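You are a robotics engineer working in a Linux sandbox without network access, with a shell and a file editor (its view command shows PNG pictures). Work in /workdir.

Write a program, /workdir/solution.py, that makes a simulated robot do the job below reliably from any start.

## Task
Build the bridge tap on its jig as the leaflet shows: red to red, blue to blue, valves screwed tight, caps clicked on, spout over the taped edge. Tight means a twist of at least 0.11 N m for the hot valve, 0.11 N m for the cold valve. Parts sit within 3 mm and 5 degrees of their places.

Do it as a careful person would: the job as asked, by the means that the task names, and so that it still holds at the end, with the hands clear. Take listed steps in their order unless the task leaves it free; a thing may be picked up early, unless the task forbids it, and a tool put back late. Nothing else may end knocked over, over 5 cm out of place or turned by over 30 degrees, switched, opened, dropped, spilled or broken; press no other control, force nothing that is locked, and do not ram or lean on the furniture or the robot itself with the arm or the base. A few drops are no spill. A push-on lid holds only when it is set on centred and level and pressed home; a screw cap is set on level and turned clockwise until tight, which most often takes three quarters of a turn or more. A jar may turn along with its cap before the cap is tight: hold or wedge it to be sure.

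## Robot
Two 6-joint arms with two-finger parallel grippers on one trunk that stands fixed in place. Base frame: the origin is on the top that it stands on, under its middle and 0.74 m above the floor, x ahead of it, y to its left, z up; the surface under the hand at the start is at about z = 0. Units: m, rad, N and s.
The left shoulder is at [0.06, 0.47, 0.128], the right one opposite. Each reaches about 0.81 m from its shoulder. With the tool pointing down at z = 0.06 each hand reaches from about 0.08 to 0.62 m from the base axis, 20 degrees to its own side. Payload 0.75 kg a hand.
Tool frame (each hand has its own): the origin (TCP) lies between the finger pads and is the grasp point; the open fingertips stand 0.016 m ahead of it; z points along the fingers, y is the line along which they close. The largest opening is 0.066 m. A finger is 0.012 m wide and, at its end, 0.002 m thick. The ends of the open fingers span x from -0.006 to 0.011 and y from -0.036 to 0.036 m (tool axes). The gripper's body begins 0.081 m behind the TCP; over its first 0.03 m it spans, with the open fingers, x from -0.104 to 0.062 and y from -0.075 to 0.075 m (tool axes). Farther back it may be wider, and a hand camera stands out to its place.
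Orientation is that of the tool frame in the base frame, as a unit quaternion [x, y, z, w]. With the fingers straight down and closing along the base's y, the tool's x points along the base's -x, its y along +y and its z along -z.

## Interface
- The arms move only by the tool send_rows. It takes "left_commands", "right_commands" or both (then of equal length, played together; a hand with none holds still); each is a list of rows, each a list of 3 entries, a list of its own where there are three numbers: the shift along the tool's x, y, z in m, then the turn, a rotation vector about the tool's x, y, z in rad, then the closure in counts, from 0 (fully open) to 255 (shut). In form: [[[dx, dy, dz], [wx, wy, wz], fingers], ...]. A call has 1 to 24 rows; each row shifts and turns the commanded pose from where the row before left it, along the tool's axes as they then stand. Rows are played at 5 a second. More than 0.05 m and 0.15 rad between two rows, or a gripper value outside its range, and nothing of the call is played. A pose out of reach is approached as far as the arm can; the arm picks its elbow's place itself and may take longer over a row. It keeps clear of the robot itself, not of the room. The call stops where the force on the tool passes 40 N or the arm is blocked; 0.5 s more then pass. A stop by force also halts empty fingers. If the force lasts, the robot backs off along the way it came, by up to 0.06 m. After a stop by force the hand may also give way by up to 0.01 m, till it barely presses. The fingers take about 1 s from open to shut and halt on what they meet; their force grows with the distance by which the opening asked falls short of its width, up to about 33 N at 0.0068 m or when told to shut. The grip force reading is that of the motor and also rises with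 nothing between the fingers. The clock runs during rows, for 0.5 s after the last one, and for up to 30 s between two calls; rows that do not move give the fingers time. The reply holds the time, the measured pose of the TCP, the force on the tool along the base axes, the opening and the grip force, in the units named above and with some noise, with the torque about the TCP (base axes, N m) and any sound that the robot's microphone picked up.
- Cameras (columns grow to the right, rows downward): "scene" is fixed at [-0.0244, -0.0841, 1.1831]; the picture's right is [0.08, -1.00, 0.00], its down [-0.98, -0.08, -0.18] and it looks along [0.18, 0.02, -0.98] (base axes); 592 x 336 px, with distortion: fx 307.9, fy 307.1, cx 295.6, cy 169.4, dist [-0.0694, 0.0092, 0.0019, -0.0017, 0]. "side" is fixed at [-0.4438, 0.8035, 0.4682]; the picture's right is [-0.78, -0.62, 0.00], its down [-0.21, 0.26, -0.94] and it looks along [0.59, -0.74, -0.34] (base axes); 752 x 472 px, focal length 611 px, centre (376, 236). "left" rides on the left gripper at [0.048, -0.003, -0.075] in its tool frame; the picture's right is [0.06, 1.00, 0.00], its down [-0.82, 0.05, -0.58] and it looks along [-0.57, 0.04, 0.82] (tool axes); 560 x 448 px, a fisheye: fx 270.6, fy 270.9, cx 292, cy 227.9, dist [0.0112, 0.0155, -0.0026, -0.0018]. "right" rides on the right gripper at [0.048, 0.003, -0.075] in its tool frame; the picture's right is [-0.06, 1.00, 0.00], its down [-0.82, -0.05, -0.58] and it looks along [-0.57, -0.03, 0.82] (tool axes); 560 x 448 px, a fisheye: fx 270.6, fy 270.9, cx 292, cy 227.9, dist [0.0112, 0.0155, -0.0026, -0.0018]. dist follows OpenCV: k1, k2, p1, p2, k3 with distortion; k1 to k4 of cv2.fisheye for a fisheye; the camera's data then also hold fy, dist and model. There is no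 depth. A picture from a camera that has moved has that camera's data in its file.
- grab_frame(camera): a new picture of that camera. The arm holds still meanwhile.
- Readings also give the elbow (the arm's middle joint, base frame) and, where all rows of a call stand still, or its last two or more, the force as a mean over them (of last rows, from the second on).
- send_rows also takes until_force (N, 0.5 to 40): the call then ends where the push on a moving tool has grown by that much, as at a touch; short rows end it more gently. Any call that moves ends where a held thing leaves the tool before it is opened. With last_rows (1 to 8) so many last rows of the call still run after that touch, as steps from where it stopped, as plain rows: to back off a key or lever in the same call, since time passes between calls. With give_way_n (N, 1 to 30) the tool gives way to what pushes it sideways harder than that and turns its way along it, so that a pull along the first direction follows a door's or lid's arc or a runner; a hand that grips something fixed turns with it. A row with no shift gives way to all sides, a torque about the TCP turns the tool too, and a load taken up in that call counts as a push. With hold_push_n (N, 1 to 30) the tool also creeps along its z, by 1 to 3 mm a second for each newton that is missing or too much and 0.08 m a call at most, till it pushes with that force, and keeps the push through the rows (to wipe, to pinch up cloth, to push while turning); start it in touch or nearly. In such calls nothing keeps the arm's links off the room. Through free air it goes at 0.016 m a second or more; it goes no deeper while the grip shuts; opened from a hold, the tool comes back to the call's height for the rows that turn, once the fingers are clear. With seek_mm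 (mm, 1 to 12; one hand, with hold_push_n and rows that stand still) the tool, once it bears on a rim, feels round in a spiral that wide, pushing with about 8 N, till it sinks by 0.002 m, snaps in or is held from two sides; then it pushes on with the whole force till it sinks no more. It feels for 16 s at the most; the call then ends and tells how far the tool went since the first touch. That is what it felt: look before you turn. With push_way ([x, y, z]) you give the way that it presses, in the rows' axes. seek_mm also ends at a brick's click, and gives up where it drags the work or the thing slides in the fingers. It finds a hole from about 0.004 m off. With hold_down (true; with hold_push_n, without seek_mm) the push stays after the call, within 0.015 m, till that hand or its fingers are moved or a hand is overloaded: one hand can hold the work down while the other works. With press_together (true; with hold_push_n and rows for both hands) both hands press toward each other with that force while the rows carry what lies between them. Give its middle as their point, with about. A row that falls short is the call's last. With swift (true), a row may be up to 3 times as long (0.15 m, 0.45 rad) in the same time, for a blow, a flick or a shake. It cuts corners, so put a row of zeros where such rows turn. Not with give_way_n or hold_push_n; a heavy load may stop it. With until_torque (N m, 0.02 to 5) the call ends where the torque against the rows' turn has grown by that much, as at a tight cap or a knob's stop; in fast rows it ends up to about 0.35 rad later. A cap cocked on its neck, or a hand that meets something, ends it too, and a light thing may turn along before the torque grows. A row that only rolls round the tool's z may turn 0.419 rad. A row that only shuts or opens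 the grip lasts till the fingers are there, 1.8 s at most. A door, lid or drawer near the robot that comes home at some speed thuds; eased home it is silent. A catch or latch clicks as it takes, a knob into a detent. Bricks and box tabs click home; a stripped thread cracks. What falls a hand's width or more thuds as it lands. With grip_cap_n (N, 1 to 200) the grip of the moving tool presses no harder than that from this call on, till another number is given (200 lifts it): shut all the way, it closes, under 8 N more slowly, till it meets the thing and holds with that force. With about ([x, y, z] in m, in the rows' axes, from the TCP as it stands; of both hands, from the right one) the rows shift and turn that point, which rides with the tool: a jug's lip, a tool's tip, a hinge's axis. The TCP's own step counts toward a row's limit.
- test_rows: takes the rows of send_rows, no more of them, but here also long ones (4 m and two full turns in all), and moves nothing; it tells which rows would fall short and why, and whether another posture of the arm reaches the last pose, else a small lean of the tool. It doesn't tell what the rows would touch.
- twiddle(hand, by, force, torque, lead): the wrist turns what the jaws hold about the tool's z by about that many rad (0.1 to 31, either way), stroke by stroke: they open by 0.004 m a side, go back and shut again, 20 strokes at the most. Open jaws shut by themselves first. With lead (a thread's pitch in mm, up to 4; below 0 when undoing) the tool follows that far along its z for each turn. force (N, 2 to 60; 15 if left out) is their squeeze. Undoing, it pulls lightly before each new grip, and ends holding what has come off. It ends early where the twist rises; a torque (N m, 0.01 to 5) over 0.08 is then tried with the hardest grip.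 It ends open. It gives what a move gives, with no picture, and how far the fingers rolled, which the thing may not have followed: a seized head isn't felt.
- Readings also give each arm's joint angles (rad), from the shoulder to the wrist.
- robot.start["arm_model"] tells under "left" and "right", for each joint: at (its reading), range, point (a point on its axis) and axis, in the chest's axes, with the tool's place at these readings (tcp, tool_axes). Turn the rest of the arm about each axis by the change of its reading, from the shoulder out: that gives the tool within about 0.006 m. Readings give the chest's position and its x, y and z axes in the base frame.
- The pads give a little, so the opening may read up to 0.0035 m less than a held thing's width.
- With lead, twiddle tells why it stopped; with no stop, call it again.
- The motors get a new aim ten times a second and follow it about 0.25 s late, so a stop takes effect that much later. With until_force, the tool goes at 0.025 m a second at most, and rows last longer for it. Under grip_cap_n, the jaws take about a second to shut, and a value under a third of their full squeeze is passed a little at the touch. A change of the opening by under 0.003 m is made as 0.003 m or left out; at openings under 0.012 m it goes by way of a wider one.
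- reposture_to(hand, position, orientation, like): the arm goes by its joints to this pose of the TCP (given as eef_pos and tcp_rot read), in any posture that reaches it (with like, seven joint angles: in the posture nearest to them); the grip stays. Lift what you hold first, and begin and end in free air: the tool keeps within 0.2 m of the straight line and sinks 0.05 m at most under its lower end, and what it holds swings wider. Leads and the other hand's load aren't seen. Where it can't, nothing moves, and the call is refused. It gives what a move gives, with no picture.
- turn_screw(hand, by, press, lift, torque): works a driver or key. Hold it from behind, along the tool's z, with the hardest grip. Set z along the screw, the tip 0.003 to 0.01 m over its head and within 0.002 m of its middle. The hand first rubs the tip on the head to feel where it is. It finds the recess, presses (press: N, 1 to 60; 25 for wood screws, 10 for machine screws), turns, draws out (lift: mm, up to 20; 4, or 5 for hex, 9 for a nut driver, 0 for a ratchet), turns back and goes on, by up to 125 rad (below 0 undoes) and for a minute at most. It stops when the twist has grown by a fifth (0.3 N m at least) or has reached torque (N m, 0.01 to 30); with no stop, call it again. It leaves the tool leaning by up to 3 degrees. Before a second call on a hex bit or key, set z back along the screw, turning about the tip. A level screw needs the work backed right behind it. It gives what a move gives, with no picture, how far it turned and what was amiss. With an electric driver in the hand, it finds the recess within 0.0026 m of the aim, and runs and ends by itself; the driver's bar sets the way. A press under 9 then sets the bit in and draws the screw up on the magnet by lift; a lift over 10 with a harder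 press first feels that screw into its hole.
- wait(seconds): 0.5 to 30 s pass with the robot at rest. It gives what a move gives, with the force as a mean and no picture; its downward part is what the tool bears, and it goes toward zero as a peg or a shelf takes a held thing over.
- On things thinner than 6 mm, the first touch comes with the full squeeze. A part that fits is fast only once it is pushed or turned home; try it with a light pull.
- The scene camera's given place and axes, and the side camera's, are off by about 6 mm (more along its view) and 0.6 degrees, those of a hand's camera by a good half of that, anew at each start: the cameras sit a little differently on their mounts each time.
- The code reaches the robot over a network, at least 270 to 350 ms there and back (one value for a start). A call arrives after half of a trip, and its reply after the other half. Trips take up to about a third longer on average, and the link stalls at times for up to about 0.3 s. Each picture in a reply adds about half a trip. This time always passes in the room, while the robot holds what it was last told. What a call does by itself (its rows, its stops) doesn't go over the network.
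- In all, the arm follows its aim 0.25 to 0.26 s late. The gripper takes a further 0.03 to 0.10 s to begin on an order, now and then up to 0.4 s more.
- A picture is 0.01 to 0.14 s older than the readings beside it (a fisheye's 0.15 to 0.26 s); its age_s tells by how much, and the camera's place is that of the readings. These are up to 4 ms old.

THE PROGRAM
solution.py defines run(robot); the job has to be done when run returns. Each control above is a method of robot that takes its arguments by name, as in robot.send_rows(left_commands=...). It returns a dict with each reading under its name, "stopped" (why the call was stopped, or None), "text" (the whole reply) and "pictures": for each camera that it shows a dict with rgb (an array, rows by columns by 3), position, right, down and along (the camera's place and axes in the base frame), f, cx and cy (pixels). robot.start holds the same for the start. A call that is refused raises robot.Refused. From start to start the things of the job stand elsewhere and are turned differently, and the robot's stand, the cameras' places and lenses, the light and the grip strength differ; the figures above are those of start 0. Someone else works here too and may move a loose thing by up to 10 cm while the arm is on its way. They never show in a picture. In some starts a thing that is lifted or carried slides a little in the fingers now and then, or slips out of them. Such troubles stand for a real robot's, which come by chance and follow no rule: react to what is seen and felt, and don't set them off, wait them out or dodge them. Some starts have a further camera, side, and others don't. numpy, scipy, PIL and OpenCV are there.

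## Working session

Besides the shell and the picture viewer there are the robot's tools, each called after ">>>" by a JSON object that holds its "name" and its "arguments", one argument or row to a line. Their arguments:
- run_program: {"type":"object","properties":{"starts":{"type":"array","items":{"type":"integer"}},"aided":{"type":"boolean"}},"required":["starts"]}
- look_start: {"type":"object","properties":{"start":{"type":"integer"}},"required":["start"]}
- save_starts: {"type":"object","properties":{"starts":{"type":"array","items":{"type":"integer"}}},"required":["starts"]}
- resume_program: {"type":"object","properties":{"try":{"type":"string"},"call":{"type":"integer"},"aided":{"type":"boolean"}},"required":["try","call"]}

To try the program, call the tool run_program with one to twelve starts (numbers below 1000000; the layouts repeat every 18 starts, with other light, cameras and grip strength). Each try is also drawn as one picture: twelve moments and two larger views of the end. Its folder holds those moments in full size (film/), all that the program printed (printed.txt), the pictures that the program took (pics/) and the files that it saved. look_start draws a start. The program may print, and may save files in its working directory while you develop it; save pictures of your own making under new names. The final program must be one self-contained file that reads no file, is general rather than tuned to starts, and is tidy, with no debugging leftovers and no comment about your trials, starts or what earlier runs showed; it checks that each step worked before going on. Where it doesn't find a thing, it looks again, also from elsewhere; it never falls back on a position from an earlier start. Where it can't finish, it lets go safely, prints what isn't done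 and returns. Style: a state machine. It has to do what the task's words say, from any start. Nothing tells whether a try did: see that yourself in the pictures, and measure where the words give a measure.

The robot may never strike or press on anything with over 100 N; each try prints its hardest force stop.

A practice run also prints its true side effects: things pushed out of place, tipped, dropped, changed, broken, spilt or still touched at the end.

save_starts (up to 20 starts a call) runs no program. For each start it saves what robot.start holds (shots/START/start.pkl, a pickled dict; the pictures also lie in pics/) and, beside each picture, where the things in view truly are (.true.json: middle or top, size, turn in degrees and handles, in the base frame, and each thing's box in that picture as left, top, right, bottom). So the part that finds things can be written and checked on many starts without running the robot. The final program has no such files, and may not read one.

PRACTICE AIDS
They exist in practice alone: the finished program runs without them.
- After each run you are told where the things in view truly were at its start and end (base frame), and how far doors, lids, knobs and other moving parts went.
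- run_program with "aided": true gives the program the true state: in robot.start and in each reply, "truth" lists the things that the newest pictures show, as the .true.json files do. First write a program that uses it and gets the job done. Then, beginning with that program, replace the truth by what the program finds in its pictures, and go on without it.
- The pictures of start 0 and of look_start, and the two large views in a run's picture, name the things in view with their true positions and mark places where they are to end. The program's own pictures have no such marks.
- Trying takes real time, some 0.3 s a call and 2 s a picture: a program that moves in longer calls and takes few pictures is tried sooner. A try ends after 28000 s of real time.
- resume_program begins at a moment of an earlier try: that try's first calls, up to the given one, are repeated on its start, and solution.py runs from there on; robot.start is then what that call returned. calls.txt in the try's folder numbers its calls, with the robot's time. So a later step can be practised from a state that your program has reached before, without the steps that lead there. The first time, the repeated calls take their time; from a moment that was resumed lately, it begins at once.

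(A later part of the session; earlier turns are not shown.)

```bash
cd /workdir; cat src/e_arm.py src/f_hand.py src/g_calibration.py
```

```text
# ---------------------------------------------------------------- the arm's geometry and the room

JOINT_LOW = np.array([-3.0, -1.75, 0.38, -2.3, 0.25, -2.97])
JOINT_HIGH = np.array([3.0, 1.17, 2.7, 2.3, 2.14, 2.97])
UPPER_ARM = np.array([0.0595, 0.0, 0.3])
FOREARM = 0.3
WRIST_TO_TOOL = 0.1998
FULL_OPENING = 0.066
FINGERS_DOWN = np.diag([-1.0, 1.0, -1.0, 1.0])


def spins(angles, axis):
    matrices = np.zeros((len(angles), 3, 3))
    a, b = (axis + 1) % 3, (axis + 2) % 3
    matrices[:, axis, axis] = 1
    matrices[:, a, a] = matrices[:, b, b] = np.cos(angles)
    matrices[:, b, a] = np.sin(angles)
    matrices[:, a, b] = -matrices[:, b, a]
    return matrices


class Linkage:
    """One six-joint arm, elbow up."""

    def __init__(self, model, chest):
        self.shoulder = np.array(model["point"][1]) + chest
        self.sense = np.sign(model["axis"][0][2])

    def links(self, joints):
        """Elbow, wrist, tool place and tool axes for rows of joint angles."""
        q = np.atleast_2d(joints).T
        axes = spins(self.sense * q[0], 2) @ spins(q[1], 1)
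        elbow = self.shoulder + axes @ UPPER_ARM
        axes = axes @ spins(q[2], 1)
        wrist = elbow + FOREARM * axes[:, :, 2]
        axes = axes @ spins(self.sense * q[3], 2) @ spins(q[4], 1) @ spins(self.sense * q[5], 2)
        return elbow, wrist, wrist + WRIST_TO_TOOL * axes[:, :, 2], axes

    def forward(self, joints):
        _, _, place, axes = self.links(joints)
        return frame(place[0], axes[0])

    def solve(self, pose):
        """Joint angles for a tool pose, or for an array of them; a pose out of reach gives a straight elbow."""
        poses = pose.reshape(-1, 4, 4)
        x, y, z = (poses[:, :3, 3] - WRIST_TO_TOOL * poses[:, :3, 2] - self.shoulder).T
        upper, crook = length(UPPER_ARM), np.arctan2(UPPER_ARM[0], UPPER_ARM[2])
        bend = np.arccos(np.clip((x * x + y * y + z * z - upper ** 2 - FOREARM ** 2) / (2 * upper * FOREARM), -1, 1))
        lean = np.arctan2(np.hypot(x, y), z) - np.arctan2(FOREARM * np.sin(bend), upper + FOREARM * np.cos(bend))
        swing = np.arctan2(y, x)
        rest = (spins(swing, 2) @ spins(lean + bend, 1)).transpose(0, 2, 1) @ poses[:, :3, :3]
        joints = [self.sense * swing, lean - crook, bend + crook, self.sense * np.arctan2(rest[:, 1, 2], rest[:, 0, 2]),
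                  np.arccos(np.clip(rest[:, 2, 2], -1, 1)), self.sense * np.arctan2(rest[:, 2, 1], -rest[:, 2, 0])]
        return np.stack(joints, 1).reshape(*pose.shape[:-2], 6)


def wrist_reach(joints):
    """How far the wrist is out from the shoulder, on the level."""
    lean, bend = joints[..., 1], joints[..., 2]
    return UPPER_ARM[0] * np.cos(lean) + UPPER_ARM[2] * np.sin(lean) + FOREARM * np.sin(lean + bend)


def joint_margin(joints):
    """The angle that is left to the nearest joint limit, or till the wrist comes over the shoulder."""
    return np.minimum(np.minimum(joints - JOINT_LOW, JOINT_HIGH - joints).min(-1), (wrist_reach(joints) - 0.07) / FOREARM)


def tool_pose(place, yaw, tilt=0.0, roll=0.0):
    """Fingers down, then tilted to point toward the yaw's way; with no roll the camera is on the side behind."""
    return frame(place) @ about_z(yaw) @ about_y(-tilt) @ FINGERS_DOWN @ about_z(roll)


def hand_balls(opening):
    """Balls (x, y, z, radius) that fill the hand, in the tool's frame."""
    half = opening / MM / 2
    balls = [(52, 0, -80, 15), (30, 0, -85, 16), (-78, 0, -120, 30), (-48, 0, -122, 20), (0, 0, -135, 42), (0, 0, -170, 36)]
    for sign in (1, -1):
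        balls += [(x, sign * (half + y), z, r) for x, y, z, r in (
            (6, 1.5, 13.5, 2.5), (0, 1.5, 13.5, 2.5), (7, 4, 6, 3.5), (-1.5, 4, 6, 3.5), (7, 6.5, -3, 5), (-3, 6.5, -3, 5),
            (8, 10, -16, 7), (-6, 10, -16, 7), (9, 14, -32, 10), (-8, 14, -32, 10), (14, 17, -52, 13), (-10, 17, -52, 14),
            (0, 18, -70, 18))]
        balls += [(x, sign * y, -98, 19) for x in (-14, 14) for y in (25, 57)]
    balls = np.array(balls)
    balls[:, 3] += 0.04 * (13.5 - balls[:, 2]).clip(0, 110)
    return balls * MM


class Room:
    """Obstacles by their owners: boxes and cylinders, each as a pose, half sizes and whether it is round."""

    def __init__(self):
        self.things = {}

    def put(self, owner, pieces, pose=np.eye(4)):
        self.things[owner] = [(inverse(pose @ place), half, is_round) for place, half, is_round in pieces]

    def drop(self, owner):
        self.things.pop(owner, None)

    def gaps(self, balls, without=(), horizon=0.05):
        """The least distance to any obstacle, up to the horizon, for each row of balls."""
        least = np.full(len(balls), horizon)
        if not len(balls):
            return least
        middles = balls[:, :, :3].mean(1)
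        spans = (np.linalg.norm(balls[:, :, :3] - middles[:, None], axis=2) + balls[:, :, 3]).max(1)
        for piece in (piece for owner, pieces in self.things.items() if owner not in without for piece in pieces):
            near = distance_to(piece, middles) - spans < least
            least[near] = np.minimum(least[near], (distance_to(piece, balls[near, :, :3]) - balls[near, :, 3]).min(1))
        return least


def distance_to(piece, points):
    back, half, is_round = piece
    local = np.abs(apply(back, points))
    if is_round:
        local[..., 0], local[..., 1] = np.hypot(local[..., 0], local[..., 1]), 0
    out = local - half
    return np.sqrt(np.square(np.maximum(out, 0)).sum(-1)) + np.minimum(out.max(-1), 0)


# ---------------------------------------------------------------- one hand: calibration, moving, looking

JOINT_PLAY = np.array([2.0, 21.0, 6.5, 1.8, 3.3, 1.3]) * 1e-3
JOINT_JERK = np.array([2.0, 3.5, 3.5, 2.0, 2.2, 2.5]) * 1e-3
JOINT_SETS = [[j for j in range(6) if bits >> j & 1] for bits in range(64)]
EASE = 0.6
ERROR_SPREAD = np.array([8, 8, 8, 60, 35, 40, 3, 3, 5, 5, 5, 5, 1.5, 1.5, 2, 4, 4, 1]) * 1e-3
JOINT_SWEEP = np.array([0.5, 0.5, 0.4, 0.2, 0.22, 0.15])
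RAISE = np.array([0, 1.0, 0, 0, 0, 0])
TRAVEL_GAP = 0.022
STILL = [[0.0, 0.0, 0.0], [0.0, 0.0, 0.0]]


class Trouble(Exception):
    """A step did not go as planned."""


def way_length(stretches):
    return np.linalg.norm(np.diff(sum(stretches, []), axis=0) * JOINT_SWEEP, axis=1).sum()


class Hand:
    """An arm with its gripper and camera. Poses given to it and taken from it are true ones, in the base frame.

    The errors are six joint offsets, a twist of the camera on its mount and a twist of the arm's foot.
    The lead is how far each motor's aim lies ahead of its joint, within the play that friction leaves."""

    def __init__(self, robot, side, room):
        self.robot, self.side, self.room = robot, side, room
        self.reply = {name: value for name, value in robot.start.items() if name != "pictures"}
        self.linkage = Linkage(robot.start["arm_model"][side], np.array(robot.start["chest position"]))
        self.joints = self.read_joints()
        self.given_mount = inverse(self.linkage.forward(self.joints)) @ View(robot.start["pictures"][side]).told
        self.errors = np.zeros(18)
        self.lead = np.zeros(6)
        self.closure = 0
        self.load = []
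        self.sounds = []

    def read(self, name):
        return np.array(self.reply[f"{self.side}_{name}"], float)

    def read_joints(self):
        """The joint angles as read, refined by the finer reading of the tool's place."""
        joints = np.delete(self.read("joint angles"), 2)
        places = self.linkage.links(joints + np.vstack([np.zeros(6), 1e-6 * np.eye(6)]))[2]
        return joints + np.linalg.pinv((places[1:] - places[0]).T / 1e-6, rcond=0.1) @ (self.read("eef_pos") - places[0])

    def foot(self, errors):
        return frame(self.linkage.shoulder) @ nudge(errors[12:]) @ frame(-self.linkage.shoulder)

    def pose_at(self, joints, errors=None):
        errors = self.errors if errors is None else errors
        return self.foot(errors) @ self.linkage.forward(joints + errors[:6])

    def camera_at(self, joints, errors):
        return self.pose_at(joints, errors) @ self.given_mount @ nudge(errors[6:12])

    def joints_for(self, pose):
        return self.linkage.solve(inverse(self.foot(self.errors)) @ pose) - self.errors[:6]

    @property
    def pose(self):
        return self.pose_at(self.joints)

    @property
    def mount(self):
        return self.given_mount @ nudge(self.errors[6:12])

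    @property
    def opening(self):
        return float(self.read("grip_width"))

    def gaps(self, joints, opening, load=(), without=(), room=None):
        """How far the arm, the hand and its load stay from the room and from the upper arm, for rows of joint angles."""
        elbow, wrist, place, axes = self.linkage.links(joints + self.errors[:6])
        local = np.vstack([hand_balls(opening), *load])
        hand = local[:, :3] @ axes.transpose(0, 2, 1) + place[:, None]
        forearm = np.stack([elbow + share * (wrist - elbow) for share in np.linspace(0, 1, 7)], 1)
        upper = np.stack([elbow + share * (self.linkage.shoulder - elbow) for share in (0.2, 0.4, 0.6, 0.8)], 1)
        own = np.linalg.norm(hand[:, :, None] - upper[:, None], axis=3).min(2) - local[:, 3] - 0.055
        centres = apply(self.foot(self.errors), np.concatenate([hand, forearm, upper[:, :2]], 1))
        radii = np.broadcast_to(np.r_[local[:, 3], np.full(9, 0.036)], centres.shape[:2])
        return np.minimum((room or self.room).gaps(np.dstack([centres, radii]), without), own.min(1))

    @property
    def play(self):
        return JOINT_PLAY * [1, min(0.1 + 2.4 * abs(wrist_reach(self.joints)), 1), 1, 1, 1, 1]

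    def call(self, control, aim=None, **arguments):
        """Uses one of the robot's controls and takes in the readings; gives the reason of a stop, or None."""
        aim = self.joints + self.lead if aim is None else aim
        try:
            self.reply = getattr(self.robot, control)(**arguments)
        except self.robot.Refused as refusal:
            raise Trouble(f"the robot refused a call: {refusal}") from refusal
        self.sounds.append(str(self.reply.get("heard", "")))
        self.joints = self.read_joints()
        aim = self.joints if self.reply["stopped"] or "hold_push_n" in arguments else aim
        self.lead = np.clip(aim - self.joints, -self.play, self.play)
        return self.reply["stopped"]

    def send(self, rows, aim=None, **options):
        return self.call("send_rows", aim, **{f"{self.side}_commands": [[*row, self.closure] for row in rows]}, **options)

    def follow(self, path, rest=1, **options):
        """Plays joint angles, one set a row, each motor aiming ahead by its play; then eases the aim off."""
        play, first = self.play, self.joints
        aims, lead, last = [self.joints + self.lead], self.lead, self.joints
        for joints in path:
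            share = np.minimum(np.abs(joints - last) / (0.05 * play + 3e-4), 1) ** 2
            lead, last = lead + share * (np.sign(joints - last) * play - lead), joints
            aims.append(joints + lead)
        if rest:
            lead = np.clip(lead, -EASE * play, EASE * play)
            aims += [aims[-1]] * rest + [last + lead]
        steps = [aims[0]]
        for aim in aims[1:]:
            step = twist_of(inverse(self.linkage.forward(steps[-1])) @ self.linkage.forward(aim))
            count = int(max(length(step[:3]) / 0.044, length(step[3:]) / 0.14)) + 1
            steps += list(np.linspace(steps[-1], aim, count + 1)[1:])
        poses = [self.linkage.forward(aim) for aim in steps]
        rows = [twist_of(inverse(a) @ b).reshape(2, 3).tolist() for a, b in zip(poses, poses[1:])]
        for chunk in np.array_split(np.arange(len(rows)), (len(rows) + 23) // 24):
            stop = self.send([rows[i] for i in chunk], steps[chunk[-1] + 1], **options)
            if stop:
                return stop
        self.lead = np.where((self.joints - first) * np.sign(last - first) > 2.5e-3, lead, self.lead)
        return None

    def line(self, start, goal, step):
        """Joint angles along a straight line of the tool."""
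        way = twist_of(inverse(start) @ goal)
        count = int(max(length(way[:3]) / step, length(way[3:]) / min(5 * step, 0.12))) + 1
        return np.array([self.joints_for(start @ nudge(way * (i + 1) / count)) for i in range(count)])

    def glide(self, goal, step=0.02, **options):
        path = self.line(self.pose, goal, step)
        if joint_margin(path[-1]) < -0.06 or np.abs(np.diff(np.vstack([self.joints, path]), axis=0)).max() > 0.8:
            raise Trouble(f"the {self.side} arm cannot go straight to its goal")
        return self.follow(path, **options)

    def back_off(self, distance, way=None):
        """Draws back along the fingers, or another way, as far as the joints allow."""
        start = self.pose
        path = self.line(start, frame(distance * (-start[:3, 2] if way is None else way)) @ start, 0.012)
        jumps = np.abs(np.diff(np.vstack([self.joints, path]), axis=0)).max(1)
        path = path[np.cumsum((joint_margin(path) < -0.06) | (jumps > 0.8)) == 0]
        if len(path):
            self.follow(path)

    def leg(self, start, end, step):
        """Joint angles from start to end, so many that no part of the hand moves much more than the step."""
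        travel = length((end - start) * JOINT_SWEEP)
        return np.linspace(start, end, int(travel / step) + 2)

    def route(self, goal, care):
        """Corners of a way to these joint angles that keeps clear of the room, the farther the more care, or None."""
        ends = np.array([self.joints, goal])
        end_gaps = self.gaps(ends, self.opening, self.load)

        def free(a, b):
            joints = self.leg(a, b, 0.012)
            away = np.linalg.norm((joints[:, None] - ends) * JOINT_SWEEP, axis=2)
            needed = np.minimum((np.minimum(end_gaps * care, end_gaps) - 1.5 * MM + 0.08 * care * away).min(1), TRAVEL_GAP * care)
            return joint_margin(joints[1:-1]).min(initial=0) >= min(joint_margin(ends).min(), 0) and bool(
                (self.gaps(joints, self.opening, self.load) >= needed).all())

        def ways_out(end):
            pose = self.pose_at(end)
            lifted = [self.joints_for(shift(z=rise) @ pose) for rise in (0.04, 0.09, 0.16)]
            lifted += [self.joints_for(pose @ shift(z=-back)) for back in (0.04, 0.09)]
            firsts = [[]] + [[joints] for joints in lifted if joint_margin(joints) > 0 and free(end, joints)]
            raised = [first + [(first or [end])[0] - angle * RAISE] for first in firsts for angle in (0.15, 0.35, 0.6)]
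            return firsts + [way for way in raised if joint_margin(way[-1]) > 0 and free(([end] + way)[-2], way[-1])]

        if free(*ends):
            return list(ends)
        outs, ins = ways_out(ends[0]), ways_out(ends[1])
        ways = [([ends[0], *out], [], [*into[::-1], ends[1]]) for out in outs for into in ins]
        chance = np.random.default_rng(len(ways))
        detours = [(out, [(out[-1] + into[0]) / 2 - 0.3 * RAISE + chance.normal(size=6) * [0.4, 0.4, 0.4, 0.5, 0.4, 1.0]], into)
                   for out, _, into in (ways[i] for i in chance.integers(len(ways), size=200))]
        for out, via, into in sorted(ways, key=way_length) + sorted(detours, key=way_length):
            middle = [out[-1], *via, into[0]]
            if all(joint_margin(joints) > 0 for joints in via) and all(map(free, middle, middle[1:])):
                return out + via + into
        return None

    def way_to(self, goal):
        joints = self.joints_for(goal)
        cares = (1.0, 0.6, 0.35) if joint_margin(joints) > -0.03 else ()
        return next(filter(None, (self.route(joints, care) for care in cares)), None)

    def travel(self, goal, rest=1):
        """Goes to a pose on a free way, starting and ending gently."""
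        corners = self.way_to(goal)
        if corners is None:
            raise Trouble(f"the {self.side} arm finds no free way")
        path = []
        for start, end in zip(corners, corners[1:]):
            shares = np.linspace(0, 1, len(self.leg(start, end, 0.036)) + 1)[1:]
            path += list(start + (shares - 0.09 * np.sin(2 * np.pi * shares))[:, None] * (end - start))
        stop = self.follow(path, rest)
        if stop or length(self.pose[:3, 3] - goal[:3, 3]) > 0.03:
            raise Trouble(f"the {self.side} arm did not arrive ({stop or 'it fell short'})")

    def correction(self, goal, point, tolerance):
        """The joint changes that bring a point of the tool nearest to where the goal has it. A joint jerks as it
        breaks free, so only those move that do more good than harm. The tolerance is in mm and degrees."""
        weights = 1 / (np.array(tolerance)[[0, 0, 1, 2, 2, 3]] * ([MM] * 3 + [DEG] * 3))

        def miss(joints):
            pose = self.pose_at(joints)
            return weights * np.r_[apply(goal, point) - apply(pose, point), turn_vector(goal[:3, :3] @ pose[:3, :3].T)]

        error = miss(self.joints)
        slopes = np.stack([(error - miss(self.joints + 1e-6 * way)) / 1e-6 for way in np.eye(6)], 1)
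        best, least = np.zeros(6), error @ error - 0.5
        for moved in JOINT_SETS[1:]:
            change = np.zeros(6)
            change[moved] = np.linalg.lstsq(slopes[:, moved], error, rcond=None)[0]
            cost = np.square(error - slopes @ change).sum() + np.square(slopes * JOINT_JERK)[:, moved].sum()
            if cost < least:
                best, least = change, cost
        return best

    def settle(self, goal, point, tolerance, tries=4):
        """Corrects what friction has left; gives what is still missing at that point of the tool."""
        for _ in range(tries):
            change = self.correction(goal, point, tolerance)
            count = int(length(change * JOINT_SWEEP) / 0.005) + 1
            if not change.any() or self.follow(np.linspace(self.joints, self.joints + change, count + 1)[1:]):
                break
        return apply(goal, point) - apply(self.pose, point)

    def roll(self, angle, step, **options):
        """Turns the tool about its own axis, by a step a row."""
        count = int(np.ceil(abs(angle) / step - 1e-6))
        for chunk in np.array_split(np.arange(count), (count + 23) // 24) if count > 0 else ():
            stop = self.send([[[0.0, 0.0, 0.0], [0.0, 0.0, angle / count]]] * len(chunk), **options)
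            if stop:
                return stop
        return None

    def press(self, force, **options):
        """Pushes straight down with a force."""
        return self.send([STILL] * 7, hold_push_n=force, push_way=(-self.pose[2, :3]).tolist(), **options)

    def relax(self):
        """Takes the push off, so that the hand does not plunge when it lets go."""
        self.press(1)

    def set_opening(self, width, **options):
        self.closure = int(np.clip(round(255 * (1 - width / FULL_OPENING)), 0, 255))
        return self.send([STILL], **options)

    def look(self):
        """A new picture of the hand's camera, with the fingers' roots blanked out."""
        view = View(self.robot.grab_frame(camera=self.side)["pictures"][self.side])
        view.joints, view.opening, view.pose = self.joints, self.opening, self.pose @ self.mount
        view.screens = [(finger_shape(self.opening + FINGER_SHADE), inverse(self.mount))]
        blank = np.zeros(view.usable.shape, np.uint8)
        for sign in (1, -1):
            corners = np.array([(x, sign * (y + self.opening / MM / 2), z) for x, z in FINGER_ROOT for y in (2, 17, 32, 50)])
            pixels = view.project(apply(inverse(self.mount), corners * MM))
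            cv2.fillConvexPoly(blank, cv2.convexHull(np.rint(pixels).astype(np.int32)), 1)
        view.usable &= blank == 0
        return view


FINGER_SHADE = -0.4 * MM
FINGER_ROOT = [(21, -37), (28, -42), (31, -52), (25, -70), (-25, -48), (-25, -70)]


# ---------------------------------------------------------------- calibration on the jig

def root_of(information):
    values, vectors = np.linalg.eigh(information)
    return (vectors * np.sqrt(np.maximum(values, 0))).T


def loosened(information, slack):
    """An information matrix with some covariance added."""
    return np.linalg.inv(np.linalg.inv(information + np.linalg.inv(spread(100, 30))) + slack)


class Calibration:
    """Finds the jig's place and each arm's errors from the pictures in which the jig and the fingers were fitted."""

    def __init__(self, hands, jig):
        self.hands, self.first_guess, self.jig = hands, jig, jig
        self.sightings = {hand: [] for hand in hands}
        self.mounts = {hand: [] for hand in hands}
        self.values = np.zeros(3 + 18 * len(hands))
        self.spreads = np.concatenate([[0.015, 0.015, 0.05]] + [ERROR_SPREAD] * len(hands))

    def add_fingers(self, hand, view):
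        shape, guess = finger_shape(view.opening), inverse(hand.mount)
        moves = [shift(x * MM, y * MM, z * MM) for x in (-4, 0, 4) for y in (-4, 0, 4) for z in range(-12, 13, 4)]
        start = max((hit for move in moves for hit in slide_shape(view, shape, move @ guess, 6)), key=lambda hit: hit[0])[1]
        doubt = carry(hand.mount) @ spread(5, 0.3) @ carry(hand.mount).T
        fit = fit_shape(view, shape, guess, doubt, start, (6, 4, 3, 2, 1.5))
        if fit.score > 0.7:
            self.mounts[hand].append((inverse(fit.pose), root_of(loosened(fit.information, spread(0.5, 0.3)))))

    def add_jig(self, hand, view, shape):
        guess = inverse(view.pose) @ self.jig
        rolls, depths, radius = ((-9, -6, -3, 0, 3, 6, 9), (-24, -12, 0, 12, 24), 60) if len(self.sightings[hand]) < 2 \
            else ((-2, 0, 2), (-10, 0, 10), 30)
        hits = [hit for roll in rolls for depth in depths
                for hit in slide_shape(view, shape, about_z(roll * DEG) @ shift(z=depth * MM) @ guess, radius, 1, view.screens)]
        fits = [fit_shape(view, shape, start, spread(30, 5), None, (9, 7, 5, 4, 3, 2, 1.5), view.screens)
                for _, start in sorted(hits, key=lambda hit: -hit[0])[:3]]
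        fit = max(fits, key=lambda fit: fit.score, default=Fit(guess))
        if fit.score > 0.68 and fit.count > 90:
            self.sightings[hand].append((view.joints, fit.pose, root_of(loosened(fit.information, spread(0.3, 0.08)))))
            self.solve()
        return fit

    def residuals(self, hand, place, errors):
        jig = shift(place[0], place[1]) @ self.first_guess @ about_z(place[2])
        rows = [root @ twist_of(inverse(hand.camera_at(joints, errors) @ seen) @ jig)
                for joints, seen, root in self.sightings[hand]]
        rows += [root @ twist_of(mount @ inverse(hand.given_mount @ nudge(errors[6:12]))) for mount, root in self.mounts[hand]]
        return np.array(rows).reshape(-1, 6)

    def solve(self):
        for _ in range(3):
            matrix, vector = np.diag(self.spreads ** -2), -self.values / self.spreads ** 2
            for k, hand in enumerate(self.hands):
                index = np.r_[0:3, 3 + 18 * k:21 + 18 * k]
                values = self.values[index]
                rows = self.residuals(hand, values[:3], values[3:])
                slopes = np.stack([(self.residuals(hand, v[:3], v[3:]) - rows).ravel() / 1e-6
                                   for v in values + 1e-6 * np.eye(21)], 1)
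                misfit = np.square(rows).sum(1)
                weights = np.repeat(1 / (1 + misfit / (20 + 3 * np.median(misfit))), 6) if len(rows) else np.zeros(0)
                matrix[np.ix_(index, index)] += (slopes.T * weights) @ slopes
                vector[index] -= (slopes.T * weights) @ rows.ravel()
            self.values = self.values + np.linalg.solve(matrix, vector)
        self.jig = shift(*self.values[:2]) @ self.first_guess @ about_z(self.values[2])
        for k, hand in enumerate(self.hands):
            hand.errors = self.values[3 + 18 * k:21 + 18 * k].copy()
```

```bash
cd /workdir; cat dev/mk.sh dev/aided.py dev/mkres.py dev/show.py dev/util.py dev/lib.py dev/sub.py dev/devlog.py
```

```text
#!/bin/bash
cd /workdir; cat src/[a-z]_*.py dev/devlog.py dev/truthy.py dev/$1 > solution.py; python3 -m py_compile solution.py
def truth_near(job, kind, point):
    T = [t for t in job.robot.truth or [] if KINDS.get(t['name']) is kind]
    return min(T, key=lambda t: length(np.array(t['centre'][:2]) - point[:2]), default=None)
class DevJob(Job):
    def calibrate(self):
        r = super().calibrate()
        say('jig', self.jig[:3, 3] * 1e3, *[h.errors * 1e3 for h in self.hands]); say('furniture', {k: (v[:2, 3] * 1e3, round(heading(v) / DEG)) for k, v in self.furniture.items()})
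        return r
    def take_stock(self, sightings, level):
        super().take_stock(sightings, level)
        for p in sightings:
            t = truth_near(self, p.kind, p.middle); d = length(np.array(t['centre'][:2]) - p.middle[:2]) * 1e3 if t else 999
            say(f'  #{LOG[-1]["n"]} SEEN {p.kind.name} {p.colour} {p.middle * 1e3} lean {lean_of(p.pose) / DEG:.0f} merit {p.merit:.2f}', 'kept' if p in self.parts else 'ignored', 'sure' if p.sure else '',
                '' if not self.robot.truth else f'true {d:.0f} mm {t["name"]} tilt {t["tilt"]}' if d < 30 else 'FALSE')
    def enter(self):
        r = super().enter(); say('  entered', r.__name__, 'depth %.1f' % ((self.step.entry - self.height()) * 1e3), 'lean %.1f' % (angle_between((self.hand.pose @ self.held)[:3, 2], UP) / DEG)); return r
    def let_go(self):
        if self.move.final: say('  foot-seat', twist_of(inverse(self.seat) @ self.hand.pose @ self.held)[:3] * 1e3, 'lean %.1f' % (angle_between((self.hand.pose @ self.held)[:3, 2], UP) / DEG))
        super().let_go()
    def tighten(self):
        n = len(LOG); r = super().tighten(); say('  TIGHTEN', r, [e['r'][self.hand.side + '_wrist_torque'][2] for e in LOG[n:]], self.hand.opening); return r
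    def count(self, trouble):
        say('  TROUBLE', trouble); return super().count(trouble)
    def check(self):
        s = self.part.pose; k = self.part.kind; r = super().check(); c = truth_near(self, k, s[:3, 3])
        say('  CHECK', 'seen', SEATED[-1] * U6, r.__name__, *(['TRUTH', c['name'], np.array(c['centre']) * 1e3, c['foot_top_z'], 'yaw', c['yaw'], 'tilt', c['tilt']] if c else []))
        return r
SEATED = []; _seated = sight_seated
def sight_seated(view, kind, seat, rises, screens):
    pose, fit = _seated(view, kind, seat, rises, screens); SEATED.append(twist_of(inverse(seat) @ pose)); return pose, fit
_find = find_parts
def find_parts(view, spots, kinds, toppled):
    if hasattr(view, 'entry'): view.entry.update(spots=spots, kinds=[k.name for k in kinds], toppled=toppled)
    n = len(LINES); t = time.process_time(); r = _find(view, spots, kinds, toppled); del LINES[n:]
    if hasattr(view, 'entry'): view.entry['fits'] = [dict(name=p.kind.name, pose=inverse(view.pose) @ p.pose, score=p.merit) for p in r]
    say(f'  #{LOG[-1]["n"]} view at', view.pose[:3, 3] * 1e3, len(spots), 'spots', len(kinds), 'kinds', '%.1f s' % (time.process_time() - t)); return r
def run(robot):
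    job = resume(robot) if SNAP else DevJob(Spy(robot)); spy_states(job, [s for s in STATES if hasattr(job, s)])
    try: job.run(getattr(job, SNAP[0])) if SNAP else job.run()
    except Exception as e: say(traceback.format_exc()[-700:]); print('ENDED', job.robot.tag, repr(e))
    dump(jig=job.jig)
# usage: mkres.py run start call devfile [state] -> solution.py that resumes from the snapshot taken at that call
import sys,base64,glob; sys.path.insert(0,'/workdir/dev')
from util import *
run,s,call,dev=int(sys.argv[1]),int(sys.argv[2]),int(sys.argv[3]),sys.argv[4]
S=loadrun(run,s)['snaps']
if call not in S: print([(k,v[0]) for k,v in S.items() if abs(k-call)<25]);sys.exit(1)
name,blob=S[call];name=sys.argv[5] if len(sys.argv)>5 else name
src=''.join(open(f).read() for f in sorted(glob.glob('/workdir/src/[a-z]_*.py'))+['/workdir/dev/'+f for f in ['devlog.py','truthy.py',*dev.split('+')]])
src+=f'\nSNAP=({name!r},{base64.b64encode(blob).decode()!r},{call})\n'
open('/workdir/solution.py','w').write(src);compile(src,'s','exec');print('resumes at',name)
import sys; sys.path.insert(0,'/workdir/dev')
from lib import *
KN={k.name:k for k in PINCHES}
def show(run,s,ns,k=2,full=False,cols=4):
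    L=loadrun(run,s)['log'];ims=[]
    for e in L:
        if e['n'] in ns and e['kind']=='pic':
            v=V(e);items=[(KN[f['name']].shape,f['pose']) for f in e['fits'] if f['name'] in KN][:1]
            im=v.rgb.copy() if full or not items else overlay(v,items,k,pad=45)
            im=np.ascontiguousarray(im);cv2.putText(im,f"{s}#{e['n']}",(3,14),0,0.5,(255,255,0),1);ims.append(im)
    return ims
if __name__=='__main__':
    run=int(sys.argv[1]);ims=[];full='full' in sys.argv;cols=next((int(a[1:]) for a in sys.argv if a[0]=='c'),4);k=next((float(a[1:]) for a in sys.argv if a[0]=='k'),2)
    for a in sys.argv[2:]:
        if ':' in a:
            s,ns=a.split(':');ims+=show(run,int(s),[int(n) for n in ns.split(',')],k,full)
    tile(ims,cols)
import cv2,numpy as np,pickle,glob
def load(run): return pickle.load(open(glob.glob(f'/workdir/runs/{run:03d}_*/log.pkl')[0],'rb'))
def tile(ims,n,name='a'):
    h=max(i.shape[0] for i in ims);w=max(i.shape[1] for i in ims)
    ims=[np.pad(i,((0,h-i.shape[0]),(0,w-i.shape[1]),(0,0))) for i in ims]
    while len(ims)%n: ims.append(np.zeros_like(ims[0]))
    cv2.imwrite(f'/workdir/my/{name}.png',np.vstack([np.hstack(ims[i:i+n]) for i in range(0,len(ims),n)])[:,:,::-1])
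def zoom(im,k): return cv2.resize(np.ascontiguousarray(im),None,fx=k,fy=k,interpolation=cv2.INTER_CUBIC)
def project(pic,P,pos=None,R=None):
    if pos is None: pos=np.array(pic['position']);R=np.array([pic['right'],pic['down'],pic['along']]).T
    c=(np.atleast_2d(P)-pos)@R
    m=pic.get('model');fy=pic.get('fy',pic['f'])
    if m=='fisheye':
        r=np.hypot(c[:,0],c[:,1]);t=np.arctan2(r,c[:,2]);k=pic['dist'];t2=t*t
        s=t*(1+t2*(k[0]+t2*(k[1]+t2*(k[2]+t2*k[3]))))/np.maximum(r,1e-9);x,y=c[:,0]*s,c[:,1]*s
    else:
        x,y=c[:,0]/c[:,2],c[:,1]/c[:,2]
        if m=='radial':
            k1,k2,p1,p2,k3=pic['dist'];r2=x*x+y*y;g=1+r2*(k1+r2*(k2+r2*k3))
            x,y=x*g+2*p1*x*y+p2*(r2+2*x*x),y*g+p1*(r2+2*y*y)+2*p2*x*y
    return np.stack([pic['f']*x+pic['cx'],fy*y+pic['cy']],1)
def loadrun(run,s): return pickle.load(open(f'/workdir/runs/{run:03d}_start{s}/log.pkl','rb'))
def plane_view(pic,O,ex,ey,w,h,res,pos=None,R=None,grid=0.01):
    a,b=np.meshgrid((np.arange(w)-w/2)*res,(np.arange(h)-h/2)*res)
    P=np.array(O)+a.reshape(-1,1)*np.array(ex)+b.reshape(-1,1)*np.array(ey)
    u=project(pic,P,pos,R).reshape(h,w,2).astype(np.float32)
    im=cv2.remap(pic['rgb'],u[...,0],u[...,1],cv2.INTER_CUBIC)
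    if grid:
        for k in range(-40,41):
            x=int(round(w/2+k*grid/res));y=int(round(h/2+k*grid/res));c=(0,255,0) if k%5==0 else (0,120,255)
            if 0<=x<w: im[::(2 if k%5==0 else 6),x]=c
            if 0<=y<h: im[y,::(2 if k%5==0 else 6)]=c
    return im
import glob as _g
for _f in sorted(_g.glob('/workdir/src/[a-z]_*.py')):
    exec(compile(open(_f).read(),_f,'exec'),globals())
from util import *
import time
np.set_printoptions(precision=3,suppress=True,linewidth=200)
def overlay(view,items,k=3,box=None,gamma=0.8,pad=14):
    cs=[Contour(view,it[0],it[1],it[2] if len(it)>2 else ()) for it in items]
    if box is None:
        a=np.vstack([c.pixels for c in cs]+[np.zeros((0,2))])
        if not len(a): a=np.array([[280,200.]])
        box=[*(a.min(0)-pad).clip(0).astype(int),*(a.max(0)+pad).astype(int)]
    x0,y0,x1,y1=box
    im=zoom((255*(view.rgb[y0:y1,x0:x1]/255.)**gamma).astype(np.uint8),k)
    for c in cs:
        for p in c.pixels:
            q=((p-[x0,y0]+0.5)*k-0.5)
            cv2.circle(im,(int(round(q[0])),int(round(q[1]))),1 if k>2 else 0,(0,255,0),-1)
    return im
def dark_mask(v):
    g=cv2.GaussianBlur(v.rgb,(0,0),1.5).astype(float);m=(g.max(2)<85)&(g.max(2)-g.min(2)<22)
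    m=cv2.morphologyEx(m.astype(np.uint8),cv2.MORPH_OPEN,np.ones((7,7),np.uint8))
    n,lab=cv2.connectedComponents(m);keep=np.unique(lab[-60:][m[-60:]>0])
    m=np.isin(lab,keep)
    v.usable&=cv2.dilate(m.astype(np.uint8),np.ones((7,7),np.uint8))==0
def refine_dims(build,D,obs,free,iters=4,reach=2.0,prior=2.0,verbose=True):
    """obs: list of dict(view,pose,doubt,guess[,screens]); joint Gauss-Newton with poses eliminated"""
    D=np.array(D,float);D0=D.copy()
    for it in range(iters):
        S=build(D);Sd=[]
        for j in free:
            E=D.copy();E[j]+=0.002;Sd.append(build(E))
        H=np.eye(len(free))/prior**2;g=-(D-D0)[free]/prior**2;sc=[]
        for o in obs:
            v=o['view'];f=fit_shape(v,S,o['guess'],o['doubt'],start=o['pose'],reaches=(reach,1.5),screens=o.get('screens',()));o['pose']=X=f.pose;o['fit']=f;sc.append(f.score)
            eye=inverse(X)[:3,3];rows=S.edges(eye);c=Contour(v,S,X,o.get('screens',()))
            if len(c.points)<12: continue
            idx=[np.abs(rows[:,:3]-p).sum(1).argmin() for p in c.points]
            off,lev=c.nearest_edges(v,reach);seen=apply(X,c.points)
            slope=np.stack([((v.project(seen+1e-5*a)-c.pixels)*c.normals).sum(1)/1e-5 for a in X[:3,:3].T],1)
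            Jp=np.hstack([slope,np.cross(c.points,slope)]);Jd=[]
            for s2 in Sd:
                r2=s2.edges(eye)
                Jd.append(((r2[idx,:3]-c.points)*slope).sum(1)/0.002 if len(r2)==len(rows) else np.zeros(len(idx)))
            Jd=np.array(Jd).T
            w=c.weights*lev/(1+(off/(0.5*reach))**2)**2
            P=np.linalg.inv(o['doubt']);st=twist_of(inverse(o['guess'])@X)
            A=(Jp.T*w)@Jp+P;B=(Jp.T*w)@Jd;gp=(Jp.T*w)@off-P@st
            H+=(Jd.T*w)@Jd-B.T@np.linalg.solve(A,B);g+=(Jd.T*w)@off-B.T@np.linalg.solve(A,gp)
        D[free]+=1.4*np.linalg.solve(H,g)
        if verbose and (it in(0,iters-2,iters-1)): print(np.round(D,2).tolist(),'score %.3f'%np.mean(sc))
    if verbose: print(' sd',np.round(np.sqrt(np.diag(np.linalg.inv(H))),2).tolist())
    return D
def V(e):
    p=dict(e['pic']);p['rgb']=cv2.imdecode(np.frombuffer(p['png'],np.uint8),1);v=View(p);v.pose=e.get('pose',v.told);v.entry=e
    v.screens=[(finger_shape(e['opening']-0.0004),inverse(e['mount']))] if 'mount' in e else []
    return v
import os,json
if os.path.exists('/workdir/my/a.png'): os.remove('/workdir/my/a.png')
def shot_truth(n):
    T={}
    for f in _g.glob(f'/workdir/shots/{n%18}/pics/*.true.json'):
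        j=json.load(open(f))
        for t in (j if isinstance(j,list) else j['things']): T[(t['name'],tuple(t['centre']))]=t
    return list(T.values())
def sub(p,*pairs):
    p='/workdir/'+p;s=open(p).read()
    for a,b in pairs:
        assert s.count(a)==1,(p,a,s.count(a)); s=s.replace(a,b)
    open(p,'w').write(s)


import pickle, time, traceback
np.set_printoptions(precision=1, suppress=True, linewidth=200)
LOG = []
U6 = np.array([1e3] * 3 + [1 / DEG] * 3)
class Spy:
    def __init__(self, robot):
        self._r = robot; self.start = robot.start; self.Refused = robot.Refused; self.truth = robot.start.get('truth'); self.n = 0; self.t = 0; self.tag = ''
    def __getattr__(self, name):
        def f(**kw):
            r = getattr(self._r, name)(**kw); self.n += 1; self.t = r.get('time', self.t)
            if r.get('truth'): self.truth = r['truth']
            if name == 'grab_frame':
                p = dict(r['pictures'][kw['camera']]); p['png'] = cv2.imencode('.png', p.pop('rgb'))[1].tobytes()
                LOG.append(dict(n=self.n, kind='pic', cam=kw['camera'], pic=p, truth=r.get('truth'), tag=self.tag, fits=[]))
            else:
                LOG.append(dict(n=self.n, kind=name, kw=kw, tag=self.tag, truth=[{k: t.get(k) for k in ('name', 'centre', 'yaw', 'tilt', 'foot_top_z')} for t in r.get('truth') or []], r={k: v for k, v in r.items() if k not in ('pictures', 'truth')}))
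                h = kw.get('hand') or ('left' if 'left_commands' in kw else 'right')
                extra = [l for l in r['text'].split('\n') if not l.startswith(('time', 'left_', 'right_', 'chest')) and 'joints allow' not in l]
                opts = {k: (np.round(v, 2).tolist() if k != 'hand' else v) for k, v in kw.items() if not k.endswith('commands') and k != 'push_way'}
                if extra or r['stopped'] or 'hold_push_n' in kw: say(f'  #{self.n} {opts} {extra} F={r[h + "_contact_force"]} w={r[h + "_grip_width"]} z={r[h + "_eef_pos"][2]}'.replace('; the commanded pose is now the measured one', ''))
            return r
        return f
LINES = []
def say(*a): LINES.append(' '.join(map(str, a)))
_look = Hand.look
def _spy_look(self):
    v = _look(self); LOG[-1].update(pose=v.pose.copy(), joints=v.joints, opening=v.opening, mount=self.mount, errors=self.errors.copy()); v.entry = LOG[-1]; return v
Hand.look = _spy_look
_search = search_shape
def search_shape(view, shape, guess, doubt, radius, starts=None, screens=()):
    f = _search(view, shape, guess, doubt, radius, starts, screens)
    name = next((k.name for k in PINCHES if k.shape is shape), 'assembly')
    d = (view.pose @ f.pose)[:3, 3] - (view.pose @ guess)[:3, 3]
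    if hasattr(view, 'entry'): view.entry['fits'].append(dict(name=name, pose=f.pose, guess=guess, score=f.score, doubt=doubt))
    say(f'  #{LOG[-1]["n"]} fit {name} {f.score:.2f} n={f.count} sur={f.surprise:.1f} d={d * 1e3} r={turn_vector((view.pose @ f.pose @ inverse(view.pose @ guess))[:3, :3]) / DEG}')
    return f
_settle = Hand.settle
def _spy_settle(self, goal, point, tolerance, tries=4):
    n = len(LOG); r0 = apply(self.pose, point) - apply(goal, point); r = _settle(self, goal, point, tolerance, tries)
    say(f'  settle {len(LOG) - n}x', r0 * 1e3, -r * 1e3, turn_vector(self.pose[:3, :3] @ goal[:3, :3].T) / DEG); return r
Hand.settle = _spy_settle
def spy_states(job, names):
    for name in names:
        def wrap_state(f=getattr(job, name), name=name):
            def g():
                job.robot.tag = name + ':' + (job.step.name if job.step else ''); n = len(LINES); say(f'[{job.robot.n} t={job.robot.t:.0f}] {job.robot.tag}')
                SNAPS[job.robot.n] = (name, snapshot(job)); r = f()
                if name == 'plan': m = job.move; say(f'  {m.hand.side} tilt {angle_between(m.grip[:3, 2], -UP) / DEG:.0f}{"f" if m.grip[2, 0] > 0.01 else ""} price {m.price:.1f} final {m.final} w {m.pinch.width * 1e3:.0f}+{(m.opening - m.pinch.width) * 1e3:.0f}')
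                if name == 'grasp': say(f'  width {job.hand.opening * 1e3:.1f} F {job.hand.read("contact_force")}')
                if len(LINES) == n + 1: LINES.pop()
                return r
            g.__name__ = name; return g
        setattr(job, name, wrap_state())
def dump(**extra):
    pickle.dump(dict(log=LOG, snaps=SNAPS, **extra), open('log.pkl', 'wb')); open('trace.txt', 'w').write('\n'.join(LINES) + '\n')
STATES = 'overview examine put_back calibrate search choose plan approach grasp set_down bring align enter withdraw insert screw click check revisit recover inspect nudge give_up finish'.split()
import io, base64
SNAPS = {}; SNAP = None
def pinches_of(k): return PINCHES[k] + [RIGHTING_PINCHES.get(k)]
class _P(pickle.Pickler):
    def persistent_id(self, o):
        if isinstance(o, Kind): return ('kind', o.name)
        if isinstance(o, Spy): return ('robot', '')
        if isinstance(o, Pinch): return next(('pinch', k.name, pinches_of(k).index(o)) for k in PINCHES if o in pinches_of(k))
        if isinstance(o, type) and globals().get(o.__name__) is o and o.__module__ == Kind.__module__: return ('class', o.__name__)
def snapshot(job):
    d = {k: v for k, v in job.__dict__.items() if not callable(v)}; b = io.BytesIO(); _P(b).dump(d); return b.getvalue()
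def unsnap(data, spy):
    class U(pickle.Unpickler):
        def persistent_load(self, p): return next(k if p[0] == 'kind' else pinches_of(k)[p[2]] for k in PINCHES if k.name == p[1]) if p[0] in ('kind', 'pinch') else spy if p[0] == 'robot' else globals()[p[1]]
    return U(io.BytesIO(data)).load()
def resume(robot):
    spy = Spy(robot); spy.n = SNAP[2]; job = DevJob.__new__(DevJob); job.__dict__.update(unsnap(base64.b64decode(SNAP[1]), spy)); return job
```

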